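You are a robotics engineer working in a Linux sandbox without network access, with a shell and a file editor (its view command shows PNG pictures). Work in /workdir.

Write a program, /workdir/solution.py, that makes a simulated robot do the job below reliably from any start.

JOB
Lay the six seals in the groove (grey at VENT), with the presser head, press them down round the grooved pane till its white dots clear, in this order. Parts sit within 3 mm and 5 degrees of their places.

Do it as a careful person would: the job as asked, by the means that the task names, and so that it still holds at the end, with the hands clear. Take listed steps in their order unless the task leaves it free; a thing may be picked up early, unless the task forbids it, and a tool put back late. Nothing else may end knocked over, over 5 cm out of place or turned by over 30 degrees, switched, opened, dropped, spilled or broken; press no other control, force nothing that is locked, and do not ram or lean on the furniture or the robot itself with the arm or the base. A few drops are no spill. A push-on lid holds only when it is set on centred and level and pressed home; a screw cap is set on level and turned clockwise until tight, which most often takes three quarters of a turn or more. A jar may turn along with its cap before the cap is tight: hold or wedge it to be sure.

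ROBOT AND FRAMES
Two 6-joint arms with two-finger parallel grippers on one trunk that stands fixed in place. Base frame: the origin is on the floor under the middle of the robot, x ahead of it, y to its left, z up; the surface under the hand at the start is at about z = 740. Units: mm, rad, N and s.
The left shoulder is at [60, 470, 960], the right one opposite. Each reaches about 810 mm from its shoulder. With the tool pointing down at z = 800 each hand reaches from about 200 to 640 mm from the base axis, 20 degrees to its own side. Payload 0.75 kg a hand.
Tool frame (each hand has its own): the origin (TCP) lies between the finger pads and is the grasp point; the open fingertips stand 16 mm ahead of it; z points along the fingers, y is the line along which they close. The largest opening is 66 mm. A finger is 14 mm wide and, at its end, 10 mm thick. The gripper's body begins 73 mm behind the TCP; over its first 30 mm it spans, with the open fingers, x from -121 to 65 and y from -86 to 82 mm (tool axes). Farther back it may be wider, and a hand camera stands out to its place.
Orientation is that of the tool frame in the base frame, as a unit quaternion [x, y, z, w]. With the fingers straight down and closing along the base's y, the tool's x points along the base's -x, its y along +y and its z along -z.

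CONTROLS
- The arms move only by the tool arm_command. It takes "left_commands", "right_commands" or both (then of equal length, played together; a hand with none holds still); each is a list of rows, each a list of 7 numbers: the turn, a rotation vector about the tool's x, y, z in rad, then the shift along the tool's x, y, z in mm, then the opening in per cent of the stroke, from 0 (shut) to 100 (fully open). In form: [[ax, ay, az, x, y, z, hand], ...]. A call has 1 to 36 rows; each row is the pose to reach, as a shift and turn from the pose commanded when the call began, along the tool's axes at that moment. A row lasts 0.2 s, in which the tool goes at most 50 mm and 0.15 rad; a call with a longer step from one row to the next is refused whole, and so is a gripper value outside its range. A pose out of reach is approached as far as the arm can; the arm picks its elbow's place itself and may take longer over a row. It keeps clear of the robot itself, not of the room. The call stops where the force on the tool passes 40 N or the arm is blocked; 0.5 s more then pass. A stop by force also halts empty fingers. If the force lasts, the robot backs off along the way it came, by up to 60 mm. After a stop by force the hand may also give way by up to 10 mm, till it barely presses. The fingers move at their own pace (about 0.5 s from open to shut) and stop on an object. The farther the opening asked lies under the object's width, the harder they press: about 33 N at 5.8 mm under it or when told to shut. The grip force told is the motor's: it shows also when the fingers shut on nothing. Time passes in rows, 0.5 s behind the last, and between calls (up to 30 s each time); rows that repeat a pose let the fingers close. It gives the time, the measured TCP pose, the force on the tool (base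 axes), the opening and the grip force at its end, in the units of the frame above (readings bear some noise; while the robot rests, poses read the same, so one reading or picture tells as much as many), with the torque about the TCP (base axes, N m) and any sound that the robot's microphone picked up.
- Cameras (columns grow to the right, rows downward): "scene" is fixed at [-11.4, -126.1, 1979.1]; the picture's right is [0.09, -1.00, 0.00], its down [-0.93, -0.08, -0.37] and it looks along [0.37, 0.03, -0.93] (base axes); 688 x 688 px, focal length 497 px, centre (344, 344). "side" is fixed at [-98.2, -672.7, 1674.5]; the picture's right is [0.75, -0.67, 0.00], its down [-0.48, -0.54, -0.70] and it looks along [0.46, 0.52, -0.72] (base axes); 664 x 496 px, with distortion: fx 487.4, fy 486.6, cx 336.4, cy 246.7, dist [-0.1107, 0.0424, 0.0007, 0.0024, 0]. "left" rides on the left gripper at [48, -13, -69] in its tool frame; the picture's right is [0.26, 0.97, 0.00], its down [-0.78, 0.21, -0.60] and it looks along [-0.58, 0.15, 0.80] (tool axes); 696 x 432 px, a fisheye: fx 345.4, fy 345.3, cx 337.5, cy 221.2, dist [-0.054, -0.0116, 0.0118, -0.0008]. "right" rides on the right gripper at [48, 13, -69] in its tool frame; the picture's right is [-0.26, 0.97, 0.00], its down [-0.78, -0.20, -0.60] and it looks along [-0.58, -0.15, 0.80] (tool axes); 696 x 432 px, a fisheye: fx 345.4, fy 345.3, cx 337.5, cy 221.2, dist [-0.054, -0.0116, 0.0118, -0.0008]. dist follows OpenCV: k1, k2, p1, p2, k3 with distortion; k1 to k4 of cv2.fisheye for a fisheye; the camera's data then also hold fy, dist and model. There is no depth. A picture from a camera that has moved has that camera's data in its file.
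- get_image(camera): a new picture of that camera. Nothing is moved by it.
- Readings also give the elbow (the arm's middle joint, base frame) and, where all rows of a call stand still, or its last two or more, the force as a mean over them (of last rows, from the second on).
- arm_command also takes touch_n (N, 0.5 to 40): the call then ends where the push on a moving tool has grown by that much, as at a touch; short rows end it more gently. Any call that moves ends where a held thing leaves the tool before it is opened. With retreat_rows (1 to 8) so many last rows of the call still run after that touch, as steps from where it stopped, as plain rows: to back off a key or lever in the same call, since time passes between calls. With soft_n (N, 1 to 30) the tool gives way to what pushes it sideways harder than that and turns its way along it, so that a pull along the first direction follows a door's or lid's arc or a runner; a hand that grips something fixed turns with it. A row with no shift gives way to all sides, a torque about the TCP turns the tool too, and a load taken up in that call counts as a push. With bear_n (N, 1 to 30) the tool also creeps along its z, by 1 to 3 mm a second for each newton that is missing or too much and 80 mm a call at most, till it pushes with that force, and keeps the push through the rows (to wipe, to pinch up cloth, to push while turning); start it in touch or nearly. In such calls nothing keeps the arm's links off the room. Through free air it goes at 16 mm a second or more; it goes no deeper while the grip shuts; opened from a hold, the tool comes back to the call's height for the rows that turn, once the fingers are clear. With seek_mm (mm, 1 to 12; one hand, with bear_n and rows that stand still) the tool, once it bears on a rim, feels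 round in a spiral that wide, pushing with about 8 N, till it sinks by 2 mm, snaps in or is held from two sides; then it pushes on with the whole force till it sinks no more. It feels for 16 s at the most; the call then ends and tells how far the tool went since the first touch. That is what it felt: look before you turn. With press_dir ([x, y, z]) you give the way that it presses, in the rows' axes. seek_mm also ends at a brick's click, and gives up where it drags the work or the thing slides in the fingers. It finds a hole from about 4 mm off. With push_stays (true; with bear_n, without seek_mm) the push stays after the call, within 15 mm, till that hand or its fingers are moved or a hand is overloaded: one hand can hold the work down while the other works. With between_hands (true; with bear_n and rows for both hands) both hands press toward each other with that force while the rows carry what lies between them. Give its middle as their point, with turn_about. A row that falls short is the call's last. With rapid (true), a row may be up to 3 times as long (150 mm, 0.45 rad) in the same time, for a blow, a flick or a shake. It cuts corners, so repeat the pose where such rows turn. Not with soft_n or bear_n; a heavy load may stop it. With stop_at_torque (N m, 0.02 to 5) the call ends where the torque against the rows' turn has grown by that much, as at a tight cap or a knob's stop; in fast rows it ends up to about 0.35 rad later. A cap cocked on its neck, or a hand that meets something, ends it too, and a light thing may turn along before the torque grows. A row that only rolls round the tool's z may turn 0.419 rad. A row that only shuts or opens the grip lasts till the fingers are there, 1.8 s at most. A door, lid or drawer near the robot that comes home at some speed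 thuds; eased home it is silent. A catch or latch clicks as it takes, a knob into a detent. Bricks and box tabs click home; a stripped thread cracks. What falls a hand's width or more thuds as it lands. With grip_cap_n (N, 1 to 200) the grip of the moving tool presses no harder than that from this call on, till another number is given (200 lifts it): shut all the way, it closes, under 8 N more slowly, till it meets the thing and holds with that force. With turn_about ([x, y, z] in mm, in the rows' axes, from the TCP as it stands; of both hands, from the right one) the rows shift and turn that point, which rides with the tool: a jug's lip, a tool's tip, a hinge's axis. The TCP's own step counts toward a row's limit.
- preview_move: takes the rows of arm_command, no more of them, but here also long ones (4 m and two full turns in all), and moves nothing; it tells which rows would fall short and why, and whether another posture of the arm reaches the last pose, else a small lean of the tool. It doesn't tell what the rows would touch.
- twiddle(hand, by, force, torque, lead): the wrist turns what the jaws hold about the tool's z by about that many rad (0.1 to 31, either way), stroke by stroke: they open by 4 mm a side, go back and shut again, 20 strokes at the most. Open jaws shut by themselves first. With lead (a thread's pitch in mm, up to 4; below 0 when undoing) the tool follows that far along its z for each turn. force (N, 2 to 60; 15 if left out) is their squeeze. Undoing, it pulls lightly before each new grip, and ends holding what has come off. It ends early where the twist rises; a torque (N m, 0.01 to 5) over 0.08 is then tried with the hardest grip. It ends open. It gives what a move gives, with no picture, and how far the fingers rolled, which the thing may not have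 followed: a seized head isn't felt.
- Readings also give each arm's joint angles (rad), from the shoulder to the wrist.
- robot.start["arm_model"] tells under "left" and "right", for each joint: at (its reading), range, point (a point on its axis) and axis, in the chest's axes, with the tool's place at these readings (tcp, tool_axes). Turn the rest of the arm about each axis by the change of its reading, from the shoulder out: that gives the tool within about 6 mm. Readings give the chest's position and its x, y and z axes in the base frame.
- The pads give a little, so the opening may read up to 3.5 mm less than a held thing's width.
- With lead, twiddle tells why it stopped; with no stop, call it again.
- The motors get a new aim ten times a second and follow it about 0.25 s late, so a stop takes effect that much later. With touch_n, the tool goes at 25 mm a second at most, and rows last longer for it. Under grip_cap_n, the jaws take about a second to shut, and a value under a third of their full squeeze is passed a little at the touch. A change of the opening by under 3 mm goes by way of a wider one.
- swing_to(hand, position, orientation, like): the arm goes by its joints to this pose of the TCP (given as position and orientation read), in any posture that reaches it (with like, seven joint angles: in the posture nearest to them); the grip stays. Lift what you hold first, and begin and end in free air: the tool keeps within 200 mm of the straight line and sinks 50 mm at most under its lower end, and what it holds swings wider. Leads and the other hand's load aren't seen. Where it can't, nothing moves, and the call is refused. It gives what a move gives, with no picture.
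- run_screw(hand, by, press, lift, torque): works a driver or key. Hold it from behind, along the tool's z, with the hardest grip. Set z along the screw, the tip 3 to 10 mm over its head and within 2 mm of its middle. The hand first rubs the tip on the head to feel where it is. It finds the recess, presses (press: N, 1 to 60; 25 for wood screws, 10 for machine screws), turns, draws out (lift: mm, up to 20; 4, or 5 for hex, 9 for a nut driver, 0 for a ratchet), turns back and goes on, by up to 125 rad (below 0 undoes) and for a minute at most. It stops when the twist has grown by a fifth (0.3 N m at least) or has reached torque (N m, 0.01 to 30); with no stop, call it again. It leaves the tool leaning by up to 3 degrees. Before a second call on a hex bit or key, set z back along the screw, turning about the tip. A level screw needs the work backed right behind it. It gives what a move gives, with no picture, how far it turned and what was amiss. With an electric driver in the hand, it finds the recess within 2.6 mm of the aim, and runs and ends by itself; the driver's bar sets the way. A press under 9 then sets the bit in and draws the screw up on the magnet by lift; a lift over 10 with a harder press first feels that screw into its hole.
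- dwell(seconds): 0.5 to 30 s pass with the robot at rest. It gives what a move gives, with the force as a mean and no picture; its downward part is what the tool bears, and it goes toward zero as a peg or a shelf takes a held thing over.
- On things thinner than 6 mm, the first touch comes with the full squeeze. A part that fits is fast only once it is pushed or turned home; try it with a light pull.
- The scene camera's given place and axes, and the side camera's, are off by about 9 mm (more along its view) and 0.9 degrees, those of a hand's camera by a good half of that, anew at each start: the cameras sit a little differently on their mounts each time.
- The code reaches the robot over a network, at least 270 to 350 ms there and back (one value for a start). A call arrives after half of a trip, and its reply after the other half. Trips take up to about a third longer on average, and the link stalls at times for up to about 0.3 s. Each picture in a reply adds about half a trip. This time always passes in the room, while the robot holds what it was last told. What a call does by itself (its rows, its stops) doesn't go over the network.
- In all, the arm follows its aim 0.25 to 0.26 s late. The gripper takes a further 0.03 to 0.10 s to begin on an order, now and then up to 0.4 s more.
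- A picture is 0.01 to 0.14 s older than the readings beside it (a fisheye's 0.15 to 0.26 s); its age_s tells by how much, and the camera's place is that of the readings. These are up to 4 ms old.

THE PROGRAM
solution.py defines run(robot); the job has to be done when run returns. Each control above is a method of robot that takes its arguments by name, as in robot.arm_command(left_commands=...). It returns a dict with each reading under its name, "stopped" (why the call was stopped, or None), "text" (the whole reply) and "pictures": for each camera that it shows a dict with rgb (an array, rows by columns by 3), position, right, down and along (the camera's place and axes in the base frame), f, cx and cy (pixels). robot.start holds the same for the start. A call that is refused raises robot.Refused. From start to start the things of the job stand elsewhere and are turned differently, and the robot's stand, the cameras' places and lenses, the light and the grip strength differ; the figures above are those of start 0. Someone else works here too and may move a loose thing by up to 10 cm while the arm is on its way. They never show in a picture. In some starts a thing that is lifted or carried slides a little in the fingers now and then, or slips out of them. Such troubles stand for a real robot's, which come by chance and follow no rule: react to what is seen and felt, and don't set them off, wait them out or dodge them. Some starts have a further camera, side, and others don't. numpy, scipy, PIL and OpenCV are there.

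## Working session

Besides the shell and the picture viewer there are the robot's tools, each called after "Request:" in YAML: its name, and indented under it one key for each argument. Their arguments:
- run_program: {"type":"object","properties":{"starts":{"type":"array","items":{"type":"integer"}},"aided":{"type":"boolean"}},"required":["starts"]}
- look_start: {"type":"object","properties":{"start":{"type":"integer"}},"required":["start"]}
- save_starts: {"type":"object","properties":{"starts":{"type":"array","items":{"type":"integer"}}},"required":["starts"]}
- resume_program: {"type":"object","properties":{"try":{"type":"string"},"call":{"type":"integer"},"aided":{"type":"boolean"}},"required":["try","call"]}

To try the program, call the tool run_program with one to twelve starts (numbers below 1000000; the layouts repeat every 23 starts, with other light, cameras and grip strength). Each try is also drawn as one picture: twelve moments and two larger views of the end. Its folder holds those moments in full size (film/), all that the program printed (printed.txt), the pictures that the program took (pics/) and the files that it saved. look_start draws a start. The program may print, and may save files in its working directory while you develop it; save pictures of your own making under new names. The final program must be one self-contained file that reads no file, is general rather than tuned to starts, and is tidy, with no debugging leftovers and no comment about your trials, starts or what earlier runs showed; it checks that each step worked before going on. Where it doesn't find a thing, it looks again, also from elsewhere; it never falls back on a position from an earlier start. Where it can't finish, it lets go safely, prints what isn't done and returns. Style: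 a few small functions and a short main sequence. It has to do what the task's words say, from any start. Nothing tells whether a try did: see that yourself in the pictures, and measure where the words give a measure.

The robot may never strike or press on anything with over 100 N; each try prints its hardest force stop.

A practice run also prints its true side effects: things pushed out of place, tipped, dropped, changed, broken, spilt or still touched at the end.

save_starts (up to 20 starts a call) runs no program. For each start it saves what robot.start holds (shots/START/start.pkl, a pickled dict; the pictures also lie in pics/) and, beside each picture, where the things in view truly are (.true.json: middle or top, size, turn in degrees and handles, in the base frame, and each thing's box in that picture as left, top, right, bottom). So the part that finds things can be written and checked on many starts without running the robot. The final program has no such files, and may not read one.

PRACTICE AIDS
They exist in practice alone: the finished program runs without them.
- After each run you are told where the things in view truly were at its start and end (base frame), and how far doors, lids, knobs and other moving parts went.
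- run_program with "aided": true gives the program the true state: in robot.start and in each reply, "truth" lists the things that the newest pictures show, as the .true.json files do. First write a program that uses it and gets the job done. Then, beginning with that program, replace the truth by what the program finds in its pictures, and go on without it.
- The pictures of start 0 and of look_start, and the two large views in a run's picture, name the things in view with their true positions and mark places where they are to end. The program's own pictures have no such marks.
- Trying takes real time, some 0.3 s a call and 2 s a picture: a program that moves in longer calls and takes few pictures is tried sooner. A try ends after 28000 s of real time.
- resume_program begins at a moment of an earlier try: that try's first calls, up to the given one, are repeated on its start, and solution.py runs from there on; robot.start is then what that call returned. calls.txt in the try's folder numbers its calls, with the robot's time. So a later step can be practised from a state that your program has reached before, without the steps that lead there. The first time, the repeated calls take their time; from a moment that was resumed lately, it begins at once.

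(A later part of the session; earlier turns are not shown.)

```bash
cd /workdir; ls; ls runs/015_start0; cat runs/015_start0/out.txt | tail -80; cat exp/e8b.py; cat exp/res.py
```

```text
__pycache__
cal1.pkl
cal1.py
cal2.pkl
cal2.py
cal3.pkl
cal3.py
cal4.py
camlib.py
exp
fing1.py
fing2.py
fing3.py
kin.py
lib.py
mk.sh
mont.py
p1.py
p2.py
p3.py
p4.py
p5.py
pics
runs
seal1.py
shots
solution.py
src
start0
t_lag.py
t_plan.py
t_search.py
track.py
v
calls.txt
film
film.png
out.txt
pics
printed.txt
solution.py
views.pkl
#2 t445     drive r [ 494. -118.  859.] bow 0 err [ 1.6 -3.6 -6.3] [-1.2 -0.2 -0. ] way [1656  969 -934 -137 -124  762] dq [  0  12   0 -19   1   6] lag [  4  -5 -10  14  -1  -2] F [-15 -12   0] w 65.70
#3 t445  spot [('presser', array([ 534., -117.,  740.]), 0)]
#3 t445 [v1] measure presser 0.93 83 [ 2.82 -0.39 -3.23 -0.01 -0.01  0.  ] [ 536.82 -117.39  736.77] TRUE [539.0, -106.0, 769.0] yaw -65.0 tilt 0 z [740.0, 798.0]
#3 t445  PLAN presser right 3.12 [-3.  0. 32.] lean 9.00 55.40 [312.   3. 740.]
#4 t449     drive r [ 534. -118.  813.] bow 0 err [-0.3 -0.3  0.1] [-0.4  0.  -0.1] way [ -48  177 -178   11  -23  -50] dq [ 2  3 -5 -6  8  4] lag [ -3  -5  -5  21  -8 -10] F [-11  -7   3] w 65.70
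#5 t449 [v2] measure presser 0.89 79 [-0.42 -0.66 -1.08 -0.   -0.   -0.  ] [ 536.4  -118.04  735.68] TRUE [539.0, -106.0, 769.0] yaw -65.0 tilt 0 z [740.0, 798.0]
#6 t452     drive r [ 533. -118.  794.] bow 0.00 err [-0.2 -0.7  0.3] [-0.2 -0.   0.2] way [ -1  24  23  -1 -51   4] dq [ 0 -2  3 -2  0 -2] lag [-2 -2  0 18 -6  2] F [-1  0  4] w 55.90
#7 t454     drive r [ 534. -118.  767.] bow 0.00 err [ 0.5 -0.5 -0.5] [-0.  -0.2  0.1] way [  0  44   4  -1 -49   9] dq [-1  0  3 -2 -5  0] lag [ 1 -3 -1 16 -1  1] F [4 3 4] w 55.90
#8 t455  gripped 31.20 [ 2.01 -0.2   1.15]
#9 t458     drive r [ 534. -119.  837.] bow 0.00 err [-1.  -1.2 -4.1] [-0.3  0.6 -0.2] way [   0 -103  -49    9  150  -21] dq [-1  8 -2  3  6  0] lag [  2 -61  -8  17  -2  -7] F [  0   0 -10] w 31.20
#10 t461     drive r [311.   3. 836.] bow 0 err [-0.1 -0.3 -4.4] [-0.2 -0.2 -0. ] way [ 461 -188  343  -43  -97  492] dq [ 2  6  4 -6 -8  5] lag [  3 -59  -3  19   2  -5] F [ 9 16 -5] w 31.20
#11 t461 [v3] held 0.71 37 [-3.56 -0.22  0.61] [ 0.31  0.77 -0.82]
#12 t463     drive r [308.   1. 780.] bow 0.00 err [ 0.5 -1.9 -1.2] [-0.5 -0.  -0.2] way [   9   80   54  -22 -142   55] dq [-1  3 -1 -4  7  4] lag [  4 -12   1  20  -8  -6] F [2 2 3] w 31.20
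#13 t465     drive r [307.   2. 771.] bow 0.00 err [-0.3 -1.1  0.3] [-0.1 -0.   0.1] way [  1  16   2   1 -27   1] dq [ 0 -3  5 -1  0 -1] lag [ 4 -7 -4 24 -5 -2] F [0 0 6] w 31.20
#15 t469     drive r [308.   3. 825.] bow 0.00 err [0.7 0.7 3.3] [ 0.5 -0.2 -0.2] way [  0 -86 -20  13 104 -24] dq [-1 -7  2  0 -4  4] lag [  2 -50 -13  23   6 -14] F [ 2  4 -6] w 45.10
#17 t479     drive r [ 238. -702.  998.] bow 0 err [4.8 1.  7.5] [-0.2 -2.1  0.3] way [-2076  -919   751   185   250 -1244] dq [ -3 -15 -10  28   1 -15] lag [  2 -19  10  -5   1   4] F [ 7 -8  1] w 45.10
#19 t488     drive l [286.  -2. 880.] bow 0 err [ 3.8 -4.7  9.7] [-0.7 -1.8  0.3] way [2627  836 -832  -16  -40 1135] dq [  6  -7 -22 -25   4  18] lag [  2   2   2  11 -10  -3] F [-6 14 -1] w 66.00
#20 t488  spot [('presser', array([309.,   6., 740.]), 0)]
#20 t488 [v4] measure presser 0.93 84 [ 2.82 -0.95 -1.26  0.   -0.01  0.  ] [311.82   5.05 738.74] TRUE [311.0, 10.0, 769.0] yaw -65.0 tilt 0 z [740.0, 798.0]
#20 t488  PLAN presser left 0.00 [-0.  0. 30.] lean 0.00 55.40 [540. 282. 782.]
#21 t492     drive l [310.   4. 818.] bow 0 err [-1.6 -0.5  3.8] [-0.1 -0.2 -0.2] way [ -55  123    5   15 -106  -63] dq [ 4 -9  3 -3  3  2] lag [ -4   8   6  14 -10  -8] F [-1  2  4] w 66.00
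#22 t492 [v5] measure presser 0.87 77 [ 1.28 -0.24  0.62 -0.   -0.01 -0.  ] [313.1    4.81 739.36] TRUE [311.0, 10.0, 769.0] yaw -65.0 tilt 0 z [740.0, 798.0]
#23 t494     drive l [313.   4. 796.] bow 0.00 err [ 0.9 -0.7  1.1] [-0.1 -0.1  0.1] way [ -4  37  10  -3 -49   1] dq [-1  0 -4 -1  1  1] lag [-1  4 11  8 -9 -1] F [ 0 -2  4] w 55.70
#24 t497     drive l [313.   5. 770.] bow 0.00 err [0.6 0.2 0.7] [-0.2 -0.3 -0.1] way [  1  45  12   0 -54   0] dq [ 0 -5  7 -3 -7  0] lag [ 1  9  2 14 -1 -4] F [ 1 -3  4] w 55.70
#25 t498  gripped 31.20 [0.72 0.24 1.12]
#26 t500     drive l [313.   5. 837.] bow 0.00 err [-0.8  0.1 -2.3] [ 0.5  0.4 -0.2] way [   0 -109  -40    1  149   -3] dq [ 1  9 -9  2 10 -4] lag [  0 -49   3  12  -7  -3] F [ 2 -2 -7] w 31.20
#27 t504     drive l [541. 278. 844.] bow 0 err [-0.3 -4.1  1.5] [-0.7 -0.2  0.3] way [-702  -52   77   11  -28 -700] dq [ 3 -3  1 12 -5  4] lag [ -5 -41  10   2  -6 -10] F [12 -6 -6] w 31.20
#28 t504 [v6] held 0.68 36 [0.   0.08 1.2 ] [-0.36 -0.46  0.02]
#30 t507     drive l [541. 281. 819.] bow 0.00 err [-0.4 -0.9 -0.4] [-0.   0.  -0.3] way [ -7  40  12  -2 -40 -11] dq [ 2  0  0  0 -1 -3] lag [-5  2 10  0 -8 -5] F [-6  2  0] w 31.20
#31 t509     drive l [541. 282. 819.] bow 0.00 err [-0.  -0.2  4.9] [-0.1  0.  -0.2] way [ -2   9   4   0 -13   3] dq [ 0 -7 -4  2 11 -5] lag [ -4   9  14   0 -20   5] F [-2  0  6] w 31.20
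#33 t511  DEPTH 0 [-1.9, 1.4, 7.0] t angles: [-0.967, -0.229, 0.0, 2.014, 0.159, 1.29, 0.038]
right_elbow: [53.5, -464.0, 1264.2]
chest position: [-0.3, 0.1, 960.1]
chest axes: [[1.0, 0.0, 0.0001], [0.0, 1.0, 0.0], [-0.0001, 0.0, 1.0]]
#34 t513     drive l [542. 282. 818.] bow 0.00 err [ 1.1 -0.3  7.4] [-0.3 -0.2  0. ] way [  0  12   6  -2 -18   5] dq [ -2 -11  -5   4  11  -3] lag [  0  14  16  -4 -20   3] F [-2  2  9] w 31.20
#36 t516  DEPTH 3 [1.7, -1.0, 10.3] es: [-0.967, -0.23, 0.0, 2.014, 0.159, 1.29, 0.038]
right_elbow: [53.5, -464.0, 1264.2]
chest position: [-0.4, 0.0, 960.1]
chest axes: [[1.0, 0.0, 0.0002], [0.0, 1.0, 0.0001], [-0.0002, -0.0001, 1.0]]
#37 t518     drive l [544. 281. 818.] bow 0.00 err [ 2.7 -0.7 10.2] [-0.4 -0.8 -0. ] way [  2  16   7  -4 -18   3] dq [ -1 -17  -5   2   7  -3] lag [  2  19  16  -2 -16   3] F [ 1  0 13] w 31.20
#39 t520  DEPTH 6 [-0.8, 1.7, 12.4] es: [-0.967, -0.23, 0.0, 2.014, 0.159, 1.29, 0.038]
right_elbow: [54.0, -461.1, 1266.8]
chest position: [-0.4, 0.0, 960.1]
chest axes: [[1.0, 0.0, 0.0002], [0.0, 1.0, 0.0001], [-0.0002, -0.0001, 1.0]]
#40 t523     drive l [546. 281. 818.] bow 0.00 err [ 4.7 -1.4 12.8] [-0.6 -1.4  0.1] way [  1  22   7  -2 -14   3] dq [ -1 -21  -6   2   1   0] lag [  2  24  16  -2 -10   0] F [ 5 -1 15] w 31.20
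#42 t526  DEPTH 9 [3.6, -1.0, 16.7] s: [-0.967, -0.232, 0.0, 2.014, 0.159, 1.29, 0.038]
right_elbow: [54.0, -461.1, 1266.8]
chest position: [-0.5, 0.0, 960.1]
chest axes: [[1.0, 0.0, 0.0004], [0.0, 1.0, 0.0001], [-0.0004, -0.0001, 1.0]]
#43 t529     drive l [546. 280. 817.] bow 0.00 err [ 5.2 -1.7 15.7] [-0.7 -1.7 -0.2] way [ 1 26  8 -2 -8  0] dq [ -1 -28  -4   2   0  -5] lag [ 2 30 15 -2 -9  2] F [ 0  1 18] w 31.20
#45 t531  DEPTH 12 [-0.1, 0.3, 16.4] s: [-0.967, -0.232, 0.0, 2.014, 0.159, 1.29, 0.038]
right_elbow: [54.0, -461.1, 1266.8]
chest position: [-0.6, 0.0, 960.1]
chest axes: [[1.0, 0.0, 0.0004], [0.0, 1.0, 0.0001], [-0.0004, -0.0001, 1.0]]
#46 t534     drive l [547. 280. 818.] bow 0.00 err [ 5.8 -1.9 18.8] [-0.8 -1.9 -0. ] way [ 1 33  6 -2 -7  4] dq [ -1 -34  -4   2   2  -2] lag [  2  36  15  -2 -11   3] F [ 1  1 20] w 31.20
#48 t537  DEPTH 15 [0.0, 1.6, 18.6] s: [-0.967, -0.234, 0.0, 2.014, 0.159, 1.29, 0.038]
right_elbow: [54.0, -461.1, 1266.8]
chest position: [-0.5, 0.0, 960.1]
chest axes: [[1.0, 0.0, 0.0004], [0.0, 1.0, 0.0001], [-0.0004, -0.0001, 1.0]]
#49 t540     drive l [541. 282. 855.] bow 0.00 err [ 0.  -0.2  0.8] [-0.1 -0.2 -0.2] way [  1 -47 -42  -2 125   3] dq [ 0 -3  3  0 -4 -3] lag [  1 -40  -4   0   2   4] F [ 2 -1 -8] w 31.20
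#51 t540  [{'name': 'corner seal', 'centre': [391.0, 146.0, 774.0], 'size': [135.0, 44.0, 16.0], 'yaw': 136.0, 'tilt': 0, 'foot_top_z': [766.0, 781.0]}, {'name': 'corner seal', 'centre': [507.0, 373.0, 774.0], 'size': [135.0, 44.0, 16.0], 'yaw': -45.0, 'tilt': 0, 'foot_top_z': [766.0, 781.0]}, {'name': 'corner seal', 'centre': [391.0, 374.0, 774.0], 'size': [135.0, 44.0, 16.0], 'yaw': 45.0, 'tilt': 0, 'foot_top_z': [766.0, 781.0]}, {'name': 'corner seal', 'centre': [507.0, 146.0, 774.0], 'size': [135.0, 44.0, 16.0], 'yaw': -136.0, 'tilt': 0, 'foot_top_z': [766.0, 781.0]}, {'name': 'straight seal', 'centre': [541.0, 256.0, 779.0], 'size': [108.0, 12.0, 16.0], 'yaw': 94.0, 'tilt': 6, 'foot_top_z': [766.0, 793.0]}, {'name': 'vent seal', 'centre': [358.0, 260.0, 774.0], 'size': [108.0, 12.0, 16.0], 'yaw': 90.0, 'tilt': 0, 'foot_top_z': [766.0, 781.0]}, {'name': 'presser head', 'centre': [537.0, 289.0, 852.0], 'size': [56.0, 56.0, 58.0], 'yaw': -65.0, 'tilt': 2, 'foot_top_z': [822.0, 882.0]}, {'name': 'grooved pane', 'centre': [449.0, 260.0, 766.0], 'size': [328.0, 218.0, 9.0], 'yaw': -90.0, 'tilt': 0, 'foot_top_z': [761.0, 770.0]}, {'name': 'seal leaflet', 'centre': [797.0, 260.0, 873.0], 'size': [420.0, 193.0, 265.0], 'yaw': -90.0, 'tilt': 0, 'foot_top_z': [740.0, 1005.0]}]
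def run(robot):
    bench=restore(robot,'014_start0',0)
    arm=bench.arms[0]
    presser=bench.things[0]
    spots=[bench.pane@GROOVE[np.linalg.norm(GROOVE[:,:2,3]-d[:2],axis=1).argmin()]@pose((0,0,SEAL_HEIGHT)) for d in DOTS]
    tg=[flat(*spots[0][:3,3],y) for y in np.arange(0,360,30)*DEG]
    for _ in range(3):
        plan,held=bring(bench,presser,arm,tg,False)
        if held is not None: break
    bench.things=[]
    bench.travel(arm,raised(plan.target,30)@inv(held),(presser,held))
    held=measure_held(arm,arm.look(),presser,held)
    robot.get_image(camera='scene')
    arm.move(raised(plan.target,6)@inv(held),10)
    for depth in (0,3,6,9,12,15):
        arm.move(raised(plan.target,-depth)@inv(held),4,learn=False)
        r=robot.dwell(seconds=1.5)
        arm.picture()
        note('DEPTH',depth,r['left_wrist_force'],r['text'][-200:])
    arm.move(raised(plan.target,40)@inv(held),10,learn=False)
    arm.picture()
    robot.get_image(camera='scene')
    note(_LAST['truth'])
def restore(robot,run,k):
    st=pickle.load(open('/workdir/runs/%s/state.pkl'%run,'rb'))
    now=robot.start
    robot.start=pickle.load(open('/workdir/shots/%d/start.pkl'%k,'rb'))
    bench=Bench(robot)
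    bench.pane,bench.ground,bench.allowed=st['pane'],st['ground'],st['allowed']
    bench.things=[Thing(*t) for t in st['things']]
    bench.laid={i:Thing(k,bench.pane@s) for i,(k,s) in enumerate(SLOTS)}
    for a in bench.arms:
        d=[x for x in st['arms'] if x['side']==a.side][0]
        for key,v in d.items(): setattr(a,key,v)
        a.read(now)
    return bench
```

```bash
cd /workdir; wc -l src/*; cat src/a_head.py src/b_view.py src/c_shapes.py
```

```text
   87 src/a_head.py
   98 src/b_view.py
  146 src/c_shapes.py
  171 src/d_arm.py
  146 src/e_search.py
  152 src/f_bench.py
  107 src/g_plan.py
  222 src/h_skills.py
 1129 total
"""Lays six seals in the groove of a pane and presses them down with the presser head.

The fixed camera finds the things. Each hand's camera then measures them by fitting
their outlines, and the same fits calibrate the arms. Units: mm and rad. Poses are 4 x 4.
"""
import itertools
from dataclasses import dataclass

import cv2
import numpy as np
from scipy.ndimage import gaussian_filter1d
from scipy.optimize import least_squares
from scipy.spatial.transform import Rotation

DEG = np.pi / 180
TABLE = 740.0
PANE_TOP = TABLE + 30
GROOVE_HALF = np.array([90.0, 145.0])   # of the groove's middle line
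GROOVE_WIDTH, GROOVE_DEPTH, BEND = 12.5, 4.0, 70.0
PANE_RIM = 19.0                         # from that line to the pane's edge
SEAL_HEIGHT = 15.5
HALF_LENGTH = {"corner": 74.0, "straight": 54.0, "vent": 54.0}
DISC_RADIUS, DISC_TOP, KNOB_RADIUS, KNOB_TOP = 28.0, 12.0, 15.7, 58.0
FINGERTIP = 16.0                        # ahead of the TCP
STROKE = 66.0
CARRY = 68.0                            # things are carried this high above the table
SIGNS = list(itertools.product((1, -1), repeat=2))
DOTS = np.array([[sx * x, sy * y, 0] for sx, sy in SIGNS
                 for x, y in ((75.5, 30.0), (71.5, 94.8), (31.9, 128.9))])


class Trouble(Exception):
    """A step did not work."""


@dataclass(eq=False)
class Thing:
    kind: str
    pose: np.ndarray


# ---------------------------------------------------------------- poses

def pose(shift=(0, 0, 0), turn=(0, 0, 0)):
    T = np.eye(4)
    T[:3, :3] = cv2.Rodrigues(np.array(turn, float))[0]
    T[:3, 3] = shift
    return T


def flat(x, y, z, yaw):
    return pose((x, y, z), (0, 0, yaw))


def inv(T):
    return np.linalg.inv(T)


def apply(T, points):
    return np.asarray(points, float) @ T[:3, :3].T + T[:3, 3]


def turn_of(T):
    return Rotation.from_matrix(T[:3, :3]).as_rotvec()


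def yaw_of(T):
    return np.arctan2(T[1, 0], T[0, 0])


def raised(T, height):
    return pose((0, 0, height)) @ T


def unit(v):
    return v / (np.linalg.norm(v, axis=-1, keepdims=True) + 1e-12)


def difference(T, other):
    """The shift and the turn, in base axes, from other to T."""
    return np.r_[T[:3, 3] - other[:3, 3], turn_of(T[:3, :3] @ other[:3, :3].T)]


def angle_about(axis, a, b):
    return np.arctan2(axis @ np.cross(a, b), a @ b - (a @ axis) * (b @ axis))


# ---------------------------------------------------------------- pictures

class View:
    """A picture with its lens and the camera's pose."""

    def __init__(self, picture):
        self.rgb = cv2.GaussianBlur(picture["rgb"].astype(np.float32), (0, 0), 0.7)
        u, _, v = np.linalg.svd(np.array([picture[k] for k in ("right", "down", "along")]).T)
        self.camera = pose(picture["position"])
        self.camera[:3, :3] = u @ v
        self.focal = np.array([picture["f"], picture.get("fy", picture["f"])])
        self.centre = np.array([picture["cx"], picture["cy"]])
        self.model, self.dist = picture.get("model"), picture.get("dist")
        self.hidden = np.ones(self.rgb.shape[:2], np.uint8)
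        self.hidden[2:-2, 2:-2] = 0
        if self.model == "fisheye":
            rows, cols = np.indices(self.hidden.shape)
            self.hidden[np.hypot(cols - self.centre[0], rows - self.centre[1]) > 0.95 * self.focal[0]] = 1

    def project(self, points, frame=np.eye(4)):
        q = apply(inv(self.camera) @ frame, points)
        if self.model == "fisheye":
            r = np.hypot(q[..., 0], q[..., 1]) + 1e-9
            t = np.minimum(np.arctan2(r, q[..., 2]), 1.4)
            xy = q[..., :2] * (t * np.polyval([*self.dist[::-1], 1], t * t) / r)[..., None]
        else:
            xy = q[..., :2] / np.maximum(q[..., 2:], 1.0)
            if self.model == "radial":
                r2 = np.minimum((xy ** 2).sum(-1, keepdims=True), 2.0)
                xy = xy * (1 + self.dist[0] * r2 + self.dist[1] * r2 ** 2)
        return xy * self.focal + self.centre

    def sample(self, pixels):
        """Colours at a 2D array of pixel positions, and which of them are in plain sight."""
        at = pixels.astype(np.float32)
        hidden = cv2.remap(self.hidden, at, None, cv2.INTER_NEAREST, borderValue=1)
        return cv2.remap(self.rgb, at, None, cv2.INTER_LINEAR), hidden == 0

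    def hide(self, pieces, frame, margin=3):
        """Marks what convex pieces of a body cover."""
        for piece in self.project(pieces, frame):
            hull = cv2.convexHull(np.round(piece).astype(np.int32))
            cv2.fillConvexPoly(self.hidden, hull, 1)
            cv2.polylines(self.hidden, [hull], True, 1, 2 * margin)


def find_edges(view, frame, outline, reach):
    """Looks across each outline point for the step in colour that belongs to it."""
    points, tangents, outward, colour = outline
    at = view.project(points, frame)
    along = view.project(points + 0.1 * tangents, frame) - at
    out = view.project(points + 0.1 * outward, frame) - at
    normals = unit(along[:, ::-1] * [1, -1])
    scale = (normals * out).sum(1) / 0.1
    normals *= np.sign(scale)[:, None]
    span = np.maximum(reach * np.abs(scale), 2.0)
    steps = np.arange(-span.max() - 3, span.max() + 3, 0.5)
    rgb, seen = view.sample(at[:, None] + steps[None, :, None] * normals[:, None])
    drop = -2 * gaussian_filter1d((rgb * colour[:, None]).sum(2), 1.5, axis=1, order=1)
    seen = cv2.erode(seen.astype(np.uint8), np.ones((1, 7), np.uint8)) > 0
    score = drop * seen * np.maximum(1 - 0.5 * (steps / span[:, None]) ** 2, 0) * (abs(steps) < span[:, None])
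    score[:, 1:-1] *= (drop[:, 1:-1] >= drop[:, :-2]) & (drop[:, 1:-1] >= drop[:, 2:])
    rows, best = np.arange(len(at)), np.clip(score.argmax(1), 1, len(steps) - 2)
    a, b, c = (drop[rows, best + k] for k in (-1, 0, 1))
    offset = steps[best] + 0.25 * np.clip((a - c) / np.minimum(a - 2 * b + c, -1e-6), -1, 1)
    in_sight = seen[:, len(steps) // 2]
    return at + offset[:, None] * normals, normals, score[rows, best] > 2.5, in_sight


def fit(view, start, outline_of, doubt, reaches, pivot=np.eye(4)):
    """Fits a body's pose to the edges in a picture.

    doubt tells how far each of the six coordinates (about pivot) may differ from start.
    A seventh one allows for blur, which shifts all edges outward or inward alike.
    Gives the pose, the share of the outline in sight that matches, and its number of points.
    """
    doubt, x = np.r_[doubt, 0.5], np.zeros(7)

    def placed(x):
        return start @ pivot @ pose(x[:3], x[3:6]) @ inv(pivot)

    for reach in reaches:
        outline = outline_of(inv(placed(x * doubt)) @ view.camera[:, 3])
        edges, normals, found, in_sight = find_edges(view, placed(x * doubt), outline, reach)

        def misses(x):
            gap = view.project(outline[0][found], placed(x * doubt)) - edges[found]
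            return (gap * normals[found]).sum(1) + x[6] * doubt[6]

        for _ in range(6):
            r = misses(x)
            slope = np.array([misses(x + 1e-3 * e) - r for e in np.eye(7)]).T / 1e-3
            weight = 1 / (1 + (r / max(0.6, 0.5 * reach)) ** 2)
            x = x - np.linalg.solve(slope.T * weight @ slope + np.eye(7), slope.T @ (weight * r) + x)
    matched = int((np.abs(misses(x)) < 1.0).sum())
    return placed(x * doubt), matched / max(in_sight.sum(), matched, 1), matched


# ---------------------------------------------------------------- shapes
# An outline is: points, tangents, outward directions, and a colour mix that is higher inside.

ORANGE, WHITE, DARK = np.array([1.0, 0, -1]), np.array([0, 0, 1.0]), np.array([-1.0, 0, 0])
GREY, BLUE, METAL = np.array([-1.5, 0, 0.7]), np.array([-1.0, 0, 0.6]), np.array([-1.0, 0, 1.3])
UP = np.array([0, 0, 1.0])
PROFILE = np.array([[5.2, 0], [6, 4.5], [6, 13], [5.3, 14.8], [3.5, SEAL_HEIGHT]])
PROFILE = np.vstack([PROFILE, PROFILE[::-1] * [-1, 1]])
# A finger on the tool's +y side, from its pad: three edges of its silhouette, and its hull.
FINGER_EDGES = np.array([[[3.0, 0, 16], [-3.0, 0, 16]], [[5.4, 3.0, 14], [11.1, 14.9, -14]],
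                         [[-5.3, 0.1, 14], [-15.6, 3.0, -14]]])
FINGER_HULL = np.array([
    [[4.7, 0, 16], [5.1, 2.1, 16], [-4.6, 0, 16], [-4.6, 2, 16], [15.3, 5, -34], [15.3, 23.5, -34],
     [-38, 9.3, -75], [-20, 45, -75]],
    [[16, 7, -32], [16, 35, -32], [24, 7, -41], [24, 35, -41], [24, 9, -60], [24, 45, -60],
     [-30, 10, -75], [-20, 70, -60]]])


def joined(parts):
    columns = zip(*(np.broadcast_arrays(*map(np.atleast_2d, part)) for part in parts))
    return [np.vstack(column) for column in columns]


def station(kind, s):
    """The frame s along a seal from its middle: x along it, y into its bend, z up from its foot."""
    bend = np.clip(s / BEND, -np.pi / 4, np.pi / 4) if kind == "corner" else 0.0
    return flat(BEND * np.sin(bend), BEND * (1 - np.cos(bend)), 0, bend) @ pose((s - BEND * bend, 0, 0))


STATIONS = {kind: np.array([station(kind, s) for s in np.linspace(-half, half, int(half / 1.5) + 1)])
            for kind, half in HALF_LENGTH.items()}


def make_slots():
    """The seals' places in the pane's frame, in the leaflet's order. VENT is at -x."""
    middle = GROOVE_HALF - BEND * (1 - np.sqrt(0.5))
    slots = [("corner", flat(*middle * (sx, sy), -GROOVE_DEPTH, np.arctan2(sx, -sy))) for sx, sy in SIGNS]
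    return slots + [("straight", flat(GROOVE_HALF[0], 0, -GROOVE_DEPTH, np.pi / 2)),
                    ("vent", flat(-GROOVE_HALF[0], 0, -GROOVE_DEPTH, -np.pi / 2))]


SLOTS = make_slots()
GROOVE = np.concatenate([slot @ STATIONS[kind][2:-2:2] for kind, slot in SLOTS])


def circle(count):
    angles = np.arange(count) * 2 * np.pi / count
    return np.c_[np.cos(angles), np.sin(angles), np.zeros(count)]


def pane_outline(eye=None):
    """The groove's two edges, the white dots and the white dividers."""
    middle, along, inward = GROOVE[:, :3, 3], GROOVE[:, :3, 0], GROOVE[:, :3, 1]
    parts = [(middle + side * GROOVE_WIDTH / 2 * inward, along, side * inward, ORANGE) for side in (1, -1)]
    parts += [(dot + 4.5 * circle(12), np.cross(UP, circle(12)), circle(12), WHITE) for dot in DOTS]
    for (kind, slot), end in itertools.product(SLOTS, (1, -1)):
        wall = slot @ station(kind, end * (HALF_LENGTH[kind] - 1))
        across = [[0, y, GROOVE_DEPTH - 0.4] for y in (-4.5, -1.5, 1.5, 4.5)]
        parts.append((apply(wall, across), wall[:3, 1], -end * wall[:3, 0], WHITE))
    return joined(parts)


PANE_OUTLINE = pane_outline()


def sections(kind):
    """The corners of a seal's cross-section at each of its stations."""
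    return np.array([apply(frame, np.c_[np.zeros(len(PROFILE)), PROFILE]) for frame in STATIONS[kind]])


def seal_pieces(kind):
    rings = sections(kind)
    return np.concatenate([rings[:-1], rings[1:]], axis=1)


def seal_outline(kind):
    """Gives the function that tells a seal's silhouette as seen from an eye."""
    frames, rings, colour = STATIONS[kind], sections(kind)[1:-1], GREY if kind == "vent" else DARK

    def outline(eye):
        along, rays = frames[1:-1, :3, 0], unit(rings - eye[:3])
        across = unit(np.cross(along, rays.mean(1)))
        spread = (rays * across[:, None]).sum(2)
        parts = [(rings[np.arange(len(rings)), (side * spread).argmax(1)], along, side * across, colour)
                 for side in (1, -1)]
        for end, frame in ((-1, frames[0]), (1, frames[-1])):
            if end * apply(inv(frame), eye[:3])[0] < 0:
                top = apply(frame, [[0, y, SEAL_HEIGHT] for y in np.linspace(-3, 3, 7)])
            else:
                top = apply(frame, [[0, y, 4.5] for y in np.linspace(-4, 4, 7)])
            parts.append((top, frame[:3, 1], end * frame[:3, 0], colour))
        return joined(parts)

    return outline


def presser_outline(eye):
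    """The blue knob's silhouette and the top rim of the disc."""
    ring, ahead = circle(40), unit(eye[:3] * [1, 1, 0])
    grazing = KNOB_RADIUS / max(np.hypot(*eye[:2]), KNOB_RADIUS + 1)
    facing = ring @ ahead
    near, far, rim = ring[facing > grazing + 0.1], ring[facing < grazing - 0.1], ring[facing > -0.3]
    parts = [(KNOB_RADIUS * near + DISC_TOP * UP, np.cross(UP, near), near, BLUE),
             ((KNOB_RADIUS - 0.5) * far + (KNOB_TOP - 0.5) * UP, np.cross(UP, far), far, BLUE),
             (DISC_RADIUS * rim + (DISC_TOP - 0.3) * UP, np.cross(UP, rim), rim, METAL)]
    for side in (1, -1):
        out = pose(turn=UP * side * np.arccos(grazing))[:3, :3] @ ahead
        parts.append((KNOB_RADIUS * out + np.linspace(DISC_TOP + 2, KNOB_TOP - 3, 14)[:, None] * UP, UP, out, BLUE))
    return joined(parts)


def finger_outline(gap):
    parts = []
    for side in (1, -1):
        for (a, b), outward in zip((FINGER_EDGES + [0, gap / 2, 0]) * [1, side, 1], (-1, 1, -1)):
            points = np.linspace(a, b, 4 + int(np.linalg.norm(b - a) / 3))
            parts.append((points, unit(b - a), [0, outward * side, max(outward, 0)], DARK))
    return lambda eye: joined(parts)


def finger_pieces(gap):
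    return np.concatenate([(FINGER_HULL + [0, gap / 2, 0]) * [1, side, 1] for side in (1, -1)])




def hand_points(gap):
    """Points on the fingers, the gripper's body and the camera, to keep them clear of things."""
    finger = [[x * (5 + 0.25 * rise), side * (gap / 2 + y * (2 + 0.43 * rise)), FINGERTIP - rise]
              for rise in (0, 5, 10, 15, 20, 25, 30, 36, 42, 50, 65) for x in (-1, 0, 1) for y in (0.2, 1) for side in (1, -1)]
    body = [[x, y, z] for x in np.linspace(-121, 65, 7) for y in np.linspace(-86, 82, 7) for z in (-73, -105)]
    return np.array(finger + body + [[x, y, -55] for x in (30, 70) for y in (-30, 0, 30)])


def outline_of(kind):
    return presser_outline if kind == "presser" else seal_outline(kind)


def pieces_of(kind):
    if kind != "presser":
        return seal_pieces(kind)
    return np.array([np.vstack([radius * circle(16), radius * circle(16) + top * UP])
                     for radius, top in ((DISC_RADIUS, DISC_TOP), (KNOB_RADIUS, KNOB_TOP))])


PANE_SLAB = np.array([np.vstack([apply(frame, [0, -PANE_RIM, z]) for frame in GROOVE for z in (0, -9)])])
```

```bash
cd /workdir; cat src/d_arm.py src/e_search.py
```

```text
# ---------------------------------------------------------------- arms

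class Arm:
    """One arm: its kinematics, the errors of its readings, and moves that allow for friction."""

    JOINTS = [0, 1, 3, 4, 5, 6]
    SHOULDER = np.eye(6)[1]
    FRICTION = np.array([2.5, 20.5, 5.5, 2.5, 3.5, 3.5]) / 1000     # a moving joint trails its aim by this

    def __init__(self, robot, side):
        self.robot, self.side = robot, side
        model, chest = robot.start["arm_model"][side], np.array(robot.start["chest position"])
        self.at, self.range = (np.array(model[key])[self.JOINTS] for key in ("at", "range"))
        self.points = np.array(model["point"])[self.JOINTS] + chest
        self.axes = unit(np.array(model["axis"])[self.JOINTS])
        self.home = pose(model["tcp"] + chest, Rotation.from_matrix(np.transpose(model["tool_axes"])).as_rotvec())
        self.shoulder = self.points[1]
        self.lens = View(robot.start["pictures"][side])
        self.told_mount = inv(self.home) @ self.lens.camera
        self.mount = self.told_mount          # of the camera, from the fingers
        self.errors = np.zeros(12)            # of the six joints' zeros and of the hand's seat
        self.sag = np.array([0, -0.01, 0, 0, 0, 0])    # how far the aim must lie off to bear the arm's weight
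        self.opening = STROKE
        self.read(robot.start)
        self.aim = self.forward(self.joints)

    def links(self, q):
        frames = [np.eye(4)]
        for point, axis, angle in zip(self.points, self.axes, q - self.at):
            turn = pose(turn=axis * angle)
            turn[:3, 3] = point - turn[:3, :3] @ point
            frames.append(frames[-1] @ turn)
        return frames

    def forward(self, q):
        return self.links(q)[-1] @ self.home

    def jacobian(self, q, point):
        frames = np.array(self.links(q)[:6])
        axes = np.einsum("nij,nj->ni", frames[:, :3, :3], self.axes)
        pivots = np.einsum("nij,nj->ni", frames[:, :3, :3], self.points) + frames[:, :3, 3]
        return np.vstack([np.cross(axes, point - pivots).T, axes.T])

    def refine(self, q, T):
        for _ in range(3):
            now = self.forward(q)
            q = q + np.linalg.solve(self.jacobian(q, now[:3, 3]), difference(T, now))
        return q

    def inverse(self, T):
        """Joint angles, elbow up, that bring the read tool pose near T, or None."""
        upper, fore = self.points[2] - self.shoulder, self.points[4] - self.points[2]
        a, b = np.linalg.norm(upper), np.linalg.norm(fore)
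        reach = apply(T @ inv(self.home), self.points[4]) - self.shoulder
        c = np.linalg.norm(reach)
        if not abs(a - b) + 1 < c < a + b:
            return None
        side = self.axes[1]
        q = self.at.copy()
        q[0] += angle_about(self.axes[0], upper + fore, reach)
        q[1] += angle_about(side, upper, UP) + np.arccos(reach[2] / c) - np.arccos((a * a + c * c - b * b) / (2 * a * c))
        q[2] += np.arccos((c * c - a * a - b * b) / (2 * a * b)) - angle_about(side, upper, fore)
        rest = self.links(q)[3][:3, :3].T @ T[:3, :3]
        q[3] += angle_about(self.axes[3], self.home[:3, 2], rest[:, 2])
        q[4] += np.arccos(unit(fore) @ rest[:, 2]) - np.arccos(unit(fore) @ self.home[:3, 2])
        frame = self.links(q)[5][:3, :3]
        q[5] += angle_about(self.axes[5], self.home[:3, 0], frame.T @ T[:3, 0])
        q[5] = (q[5] + np.pi) % (2 * np.pi) - np.pi
        return q

    def hand(self, q=None, errors=None):
        """Where the fingers truly are at these readings."""
        errors = self.errors if errors is None else errors
        return self.forward((self.joints if q is None else q) + errors[:6]) @ pose(errors[6:9], errors[9:])

    def joints_for(self, hand, exact=False):
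        tool = hand @ inv(pose(self.errors[6:9], self.errors[9:]))
        q = self.inverse(tool)
        if q is None:
            return None
        return (self.refine(q, tool) if exact else q) - self.errors[:6]

    def strain(self, hand):
        """0 for an easy pose, growing toward the joints' ends, infinite beyond them."""
        q = self.joints_for(hand)
        if q is None:
            return np.inf
        room = min((q - self.range[:, 0]).min(), (self.range[:, 1] - q).min(), q[2] - 0.45, q[4] - 0.2, 1.5 - abs(q[3]))
        return np.inf if room < 0.025 else max(0.0, 1 - room / 0.2)

    def read(self, reply):
        q = np.array(reply[self.side + "_joint angles"])[self.JOINTS]
        tcp = self.forward(q)[:3, 3]
        self.joints = q + np.linalg.pinv(self.jacobian(q, tcp)[:3]) @ (reply[self.side + "_position"] - tcp)
        self.gap = reply[self.side + "_gripper_width"]
        self.force = np.array(reply[self.side + "_wrist_force"])

    def play(self, tools, **options):
        """Sends tool poses as rows, with more rows between those that lie too far apart."""
        tools = [before @ pose(*(u * step)) for before, after in zip([self.aim, *tools], tools)
                 for step in [difference(inv(before) @ after, np.eye(4)).reshape(2, 3)]
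                 for u in np.linspace(0, 1, 2 + int((np.linalg.norm(step, axis=1) / [48, 0.145]).max()))[1:]]
        for first in range(0, len(tools), 22):
            steps = [inv(self.aim) @ T for T in tools[first:first + 22]]
            rows = [[*map(float, turn_of(T)), *map(float, T[:3, 3]), 100 * self.opening / STROKE] for T in steps]
            reply = self.robot.arm_command(**{self.side + "_commands": rows}, **options)
            self.read(reply)
            self.aim = self.aim @ steps[-1]
            if reply["stopped"]:
                self.aim = self.forward(self.joints)
                raise Trouble(reply["stopped"])

    def route(self, start, goal, bow, steps):
        """Tool poses on the way between joint angles: at an even climb, and drawn in toward the shoulder by bow."""
        tools = np.array([self.forward(start + u * (goal - start)) for u in steps])
        tools[:, 2, 3] = (1 - steps) * self.forward(start)[2, 3] + steps * self.forward(goal)[2, 3]
        tools[:, :2, 3] += bow * np.sin(np.pi * steps)[:, None] * unit(self.shoulder[:2] - tools[:, :2, 3])
        return tools

    def led(self, q, way=0):
        """The aim that brings the joints to q when they go that way. The shoulder's load grows with the reach."""
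        load = self.SHOULDER * (np.linalg.norm((self.forward(q)[:3, 3] - self.shoulder)[:2]) / 450 - 1)
        return q + self.sag - 0.028 * load + way * self.FRICTION * (1 + 0.7 * load)

    def drive(self, goal, pace=40.0, bow=0.0, learn=True):
        """Goes to joint angles, leading each joint by what weight and friction hold back."""
        way = np.sign(goal - self.joints) * (np.abs(goal - self.joints) > 0.0008)
        first, last = self.led(self.joints, way), self.led(goal, way)
        path = self.route(first, last, bow, np.linspace(0, 1, 9))
        steps = np.array([difference(b, a).reshape(2, 3) for a, b in zip(path, path[1:])])
        count = int(8 * (np.linalg.norm(steps, axis=2) / [pace, 0.13]).max()) + 1
        speeds = np.ones(count) if count < 3 else np.r_[0.3, 0.7, np.ones(count - 2), 0.6, 0.3, 0.1]
        self.play(self.route(first, last, bow, np.cumsum(speeds) / speeds.sum()))
        if learn:
            self.sag += np.where(goal > self.joints, 1, -1) * np.interp(np.abs(goal - self.joints), [0, 0.005, 0.03], [0, 0.002, 0.025])

    def solve(self, hand):
        q = self.joints_for(hand, exact=True)
        if q is None or (q < self.range[:, 0]).any() or (q > self.range[:, 1]).any():
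            raise Trouble(f"a pose is beyond the {self.side} arm's reach")
        return q

    def move(self, hand, pace=40.0, learn=True):
        self.drive(self.solve(hand), pace, learn=learn)

    def nudge(self, target, body, learn=True):
        """A short move of a held body to target that spares the stickiest joints."""
        now = self.hand() @ body
        weight = 1 / np.array([0.15, 0.15, 0.3, 0.5 * DEG, 0.5 * DEG, 0.12 * DEG])
        slope = self.jacobian(self.joints + self.errors[:6], now[:3, 3]) * weight[:, None]
        spare = np.diag(1 / np.array([0.02, 0.05, 0.05, 0.004, 0.03, 0.02]) ** 2)
        way = np.linalg.solve(slope.T @ slope + spare, slope.T @ (weight * difference(target, now)))
        self.drive(self.joints + way, 6.0, learn=learn)

    def fingers(self, opening):
        self.opening = opening
        self.play([self.forward(self.led(self.joints))] * 3)

    def sees(self, point):
        """Whether a point in the hand's frame lies below the picture's upper edge."""
        return self.lens.project([point], self.lens.camera @ inv(self.mount))[0, 1] > 14

    def picture(self):
        return View(self.robot.get_image(camera=self.side)["pictures"][self.side])

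    def look(self, view=None):
        """A picture from the hand, placed where the camera is thought to be, with the fingers masked."""
        view = view or self.picture()
        view.camera = self.hand() @ self.mount
        view.hide(finger_pieces(self.gap), self.hand())
        return view
# ---------------------------------------------------------------- searching a picture

CELL = 3.0
GRID = np.stack(np.meshgrid(np.arange(60, 960, CELL), np.arange(-900, 960, CELL), indexing="ij"), -1)


def cells(points):
    index = np.round((np.asarray(points)[..., :2] - GRID[0, 0]) / CELL).astype(int)
    return np.clip(index[..., 0], 0, GRID.shape[0] - 1), np.clip(index[..., 1], 0, GRID.shape[1] - 1)


def morph(image, operation, width):
    disc = cv2.getStructuringElement(cv2.MORPH_ELLIPSE, (int(width / CELL) | 1,) * 2)
    return cv2.morphologyEx(image.astype(np.float32), operation, disc)


def from_above(view, z):
    """The picture as a map of the level z."""
    return view.sample(view.project(np.dstack([GRID, np.full(GRID.shape[:2], z)])))


def beyond_pane(pane, points):
    """How far points lie outside the pane's edge."""
    local = np.abs((points[..., :2] - pane[:2, 3]) @ pane[:2, :2]) - (GROOVE_HALF - BEND)
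    return np.linalg.norm(np.maximum(local, 0), axis=-1) - (BEND + PANE_RIM)


def middle_line(thing):
    return (thing.pose @ STATIONS[thing.kind])[:, :3, 3]


def distance_map(points):
    free = np.ones(GRID.shape[:2], np.uint8)
    free[cells(np.reshape(points, (-1, 3)))] = 0
    return CELL * np.minimum(cv2.distanceTransform(free, cv2.DIST_L2, 5), 999)


def ridges(shade, seen, full):
    """For twelve directions: how much darker a strip is than both its flanks, from 0 to 1."""
    shade, maps = np.log(shade + 10), []
    middle, around = morph(shade, cv2.MORPH_DILATE, 9), np.where(seen, shade, np.median(shade[seen]))
    for angle in np.arange(12) * np.pi / 12:
        step = np.array([-np.sin(angle), np.cos(angle)]) / CELL
        flanks = [np.maximum(*(np.roll(around, np.round(side * far * step).astype(int), (0, 1)) for far in (12, 19)))
                  for side in (1, -1)]
        maps.append(np.clip((np.minimum(*flanks) - middle) / full, 0, 1) * seen)
    return np.array(maps, np.float32)


def match(maps, frames, places, yaws):
    """Scores a line through frames, for every yaw and place, on maps by direction."""
    scores = []
    for yaw in yaws:
        turned = flat(0, 0, 0, yaw) @ frames
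        direction = np.round(np.arctan2(turned[:, 1, 0], turned[:, 0, 0]) * 12 / np.pi).astype(int) % 12
        scores.append(maps[(direction, *cells(places[:, None] + turned[:, :2, 3]))].mean(1))
    return np.array(scores)


def best_pose(scores, places, yaws, z):
    yaw, place = np.unravel_index(scores.argmax(), scores.shape)
    return flat(*places[place], z, yaws[yaw])


def spot_pane(view, guess=None):
    """Finds the groove's ring, anywhere or near a guess. Gives its pose and a score up to 1."""
    rgb, seen = from_above(view, PANE_TOP)
    maps = ridges(rgb[..., 2], seen, 0.2)
    if guess is None:
        places = GRID[50:210:3, ::3].reshape(-1, 2)
        yaws = np.arange(-90, 90, 6) * DEG
        guess = best_pose(match(maps, GROOVE[::4], places, yaws), places, yaws, PANE_TOP)
    places, yaws = GRID[np.linalg.norm(GRID - guess[:2, 3], axis=2) < 60], yaw_of(guess) + np.arange(-8, 9, 2) * DEG
    scores = match(maps, GROOVE, places, yaws)
    return best_pose(scores, places, yaws, PANE_TOP), scores.max()


def vent_sign(view, pane):
    """Above zero where the bluish VENT label is at the pane's -x, below zero where it is opposite."""
    patch = np.stack([*np.meshgrid(np.arange(57, 70), np.arange(-16, 17)), np.zeros((33, 13))], -1)
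    (near, seen), (far, also) = (view.sample(view.project(side * patch, pane)) for side in (-1, 1))
    return np.median((near - far) @ [0, -1, 1]) * (seen & also).mean()


def spot_seals(view, pane, allowed, laid):
    """Finds the loose seals where allowed, the clearest first. Parts under the pane count as unknown."""
    z = TABLE + 9
    rgb, seen = from_above(view, z)
    eye, red, shade = view.camera[:3, 3], rgb[..., 0], np.maximum(rgb @ [0, 1, -0.6], 0)
    if not (seen & allowed).any():
        return []
    on_pane = GRID + (eye[:2] - GRID) * (PANE_TOP - z) / (eye[2] - z)
    edge, bright, wood = beyond_pane(pane, GRID), *(np.percentile(c[seen & allowed], 60) for c in (red, shade))
    seen &= distance_map([point for seal in laid for point in middle_line(seal)])[cells(on_pane)] > 17
    unknown = ~seen | ((beyond_pane(pane, on_pane) < 3) & (edge > -30))
    tint = np.log((red + 15) / (rgb[..., 1] + 15))
    plain = np.abs(tint - np.median(tint[seen & allowed]) + 0.07) < 0.2
    maps = ridges(np.minimum(shade, 0.85 * wood), seen, 0.25) * (allowed & plain)
    maps = np.where(unknown, np.maximum(2 * maps - 1, 0), 2 * maps - 1)
    places, yaws = GRID[allowed & ((maps.max(0) > 0.3) | (unknown & (np.abs(edge) < 30)))], np.arange(0, 360, 4) * DEG
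    found = []
    while len(places) and len(found) < 8:
        scores = {}
        for kind in ("corner", "straight"):
            half = HALF_LENGTH[kind]
            past = np.array([station(kind, s) for s in (-half - 7, half + 7)])
            scores[kind] = (2 * half * match(maps, STATIONS[kind][1:-1:2], places, yaws)
                            - 15 * match(np.maximum(maps, 0), past, places, yaws))
        kind = max(scores, key=lambda kind: scores[kind].max())
        if scores[kind].max() < 35:
            break
        seal = Thing(kind, best_pose(scores[kind], places, yaws, TABLE))
        line = cells(middle_line(seal))
        shown = maps.max(0)[line] > 0.3
        seal.score = scores[kind].max(); seal.shade = np.median(red[line][shown]) / bright
        if kind == "straight" and np.median(red[line][shown]) > 0.38 * bright:
            seal.kind = "vent"
        if (shown & (beyond_pane(pane, on_pane[line]) < -5)).mean() > 0.35:
            seal.pose[:3, 3] = *on_pane[cells(seal.pose[:3, 3])], PANE_TOP
        found.append(seal)
        maps[:, distance_map(np.c_[GRID[line], shown]) < 11] = -1
        places = places[np.maximum(*scores.values()).max(0) > 35]
    return found


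def spot_presser(view, allowed):
    """Finds the blue knob: a list with the presser, or an empty one."""
    rgb, seen = from_above(view, TABLE + 38)
    blue = ((rgb[..., 2] > 1.25 * rgb[..., 0] + 10) & seen).astype(np.float32)
    score = (2 * cv2.GaussianBlur(blue, (0, 0), 3) - 2.5 * cv2.GaussianBlur(blue, (0, 0), 10)) * allowed
    best = np.unravel_index(score.argmax(), score.shape)
    return [Thing("presser", flat(*GRID[best], TABLE, 0))] if score[best] > 0.5 else []


def spot_table(view, pane):
    """Gives the table's area and the part of it that large, unknown things cover."""
    rgb, seen = from_above(view, TABLE)
    edge = beyond_pane(pane, GRID)
    red, green, blue = np.log((rgb + 1) / np.median(rgb[seen & (edge > 20) & (edge < 80)], axis=0)).transpose(2, 0, 1)
    glaring = (rgb[..., 1] > 245) & (rgb[..., 1] - rgb[..., 2] > 28)
    bare = seen & (glaring | ((blue - green < 0.16) & (np.abs(red - green) < 0.15) & (green > -0.7)))
    _, parts = cv2.connectedComponents((morph(bare, cv2.MORPH_OPEN, 15) > 0).astype(np.uint8) | (edge < 20))
    table = np.zeros(GRID.shape[:2], np.uint8)
    cv2.fillConvexPoly(table, cv2.convexHull(cv2.findNonZero((parts == parts[cells(pane[:3, 3])]).astype(np.uint8))), 1)
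    covered = morph(morph((table > 0) & ~bare & (edge > 20), cv2.MORPH_CLOSE, 15), cv2.MORPH_OPEN, 90)
    return table > 0, (covered > 0) & seen
```

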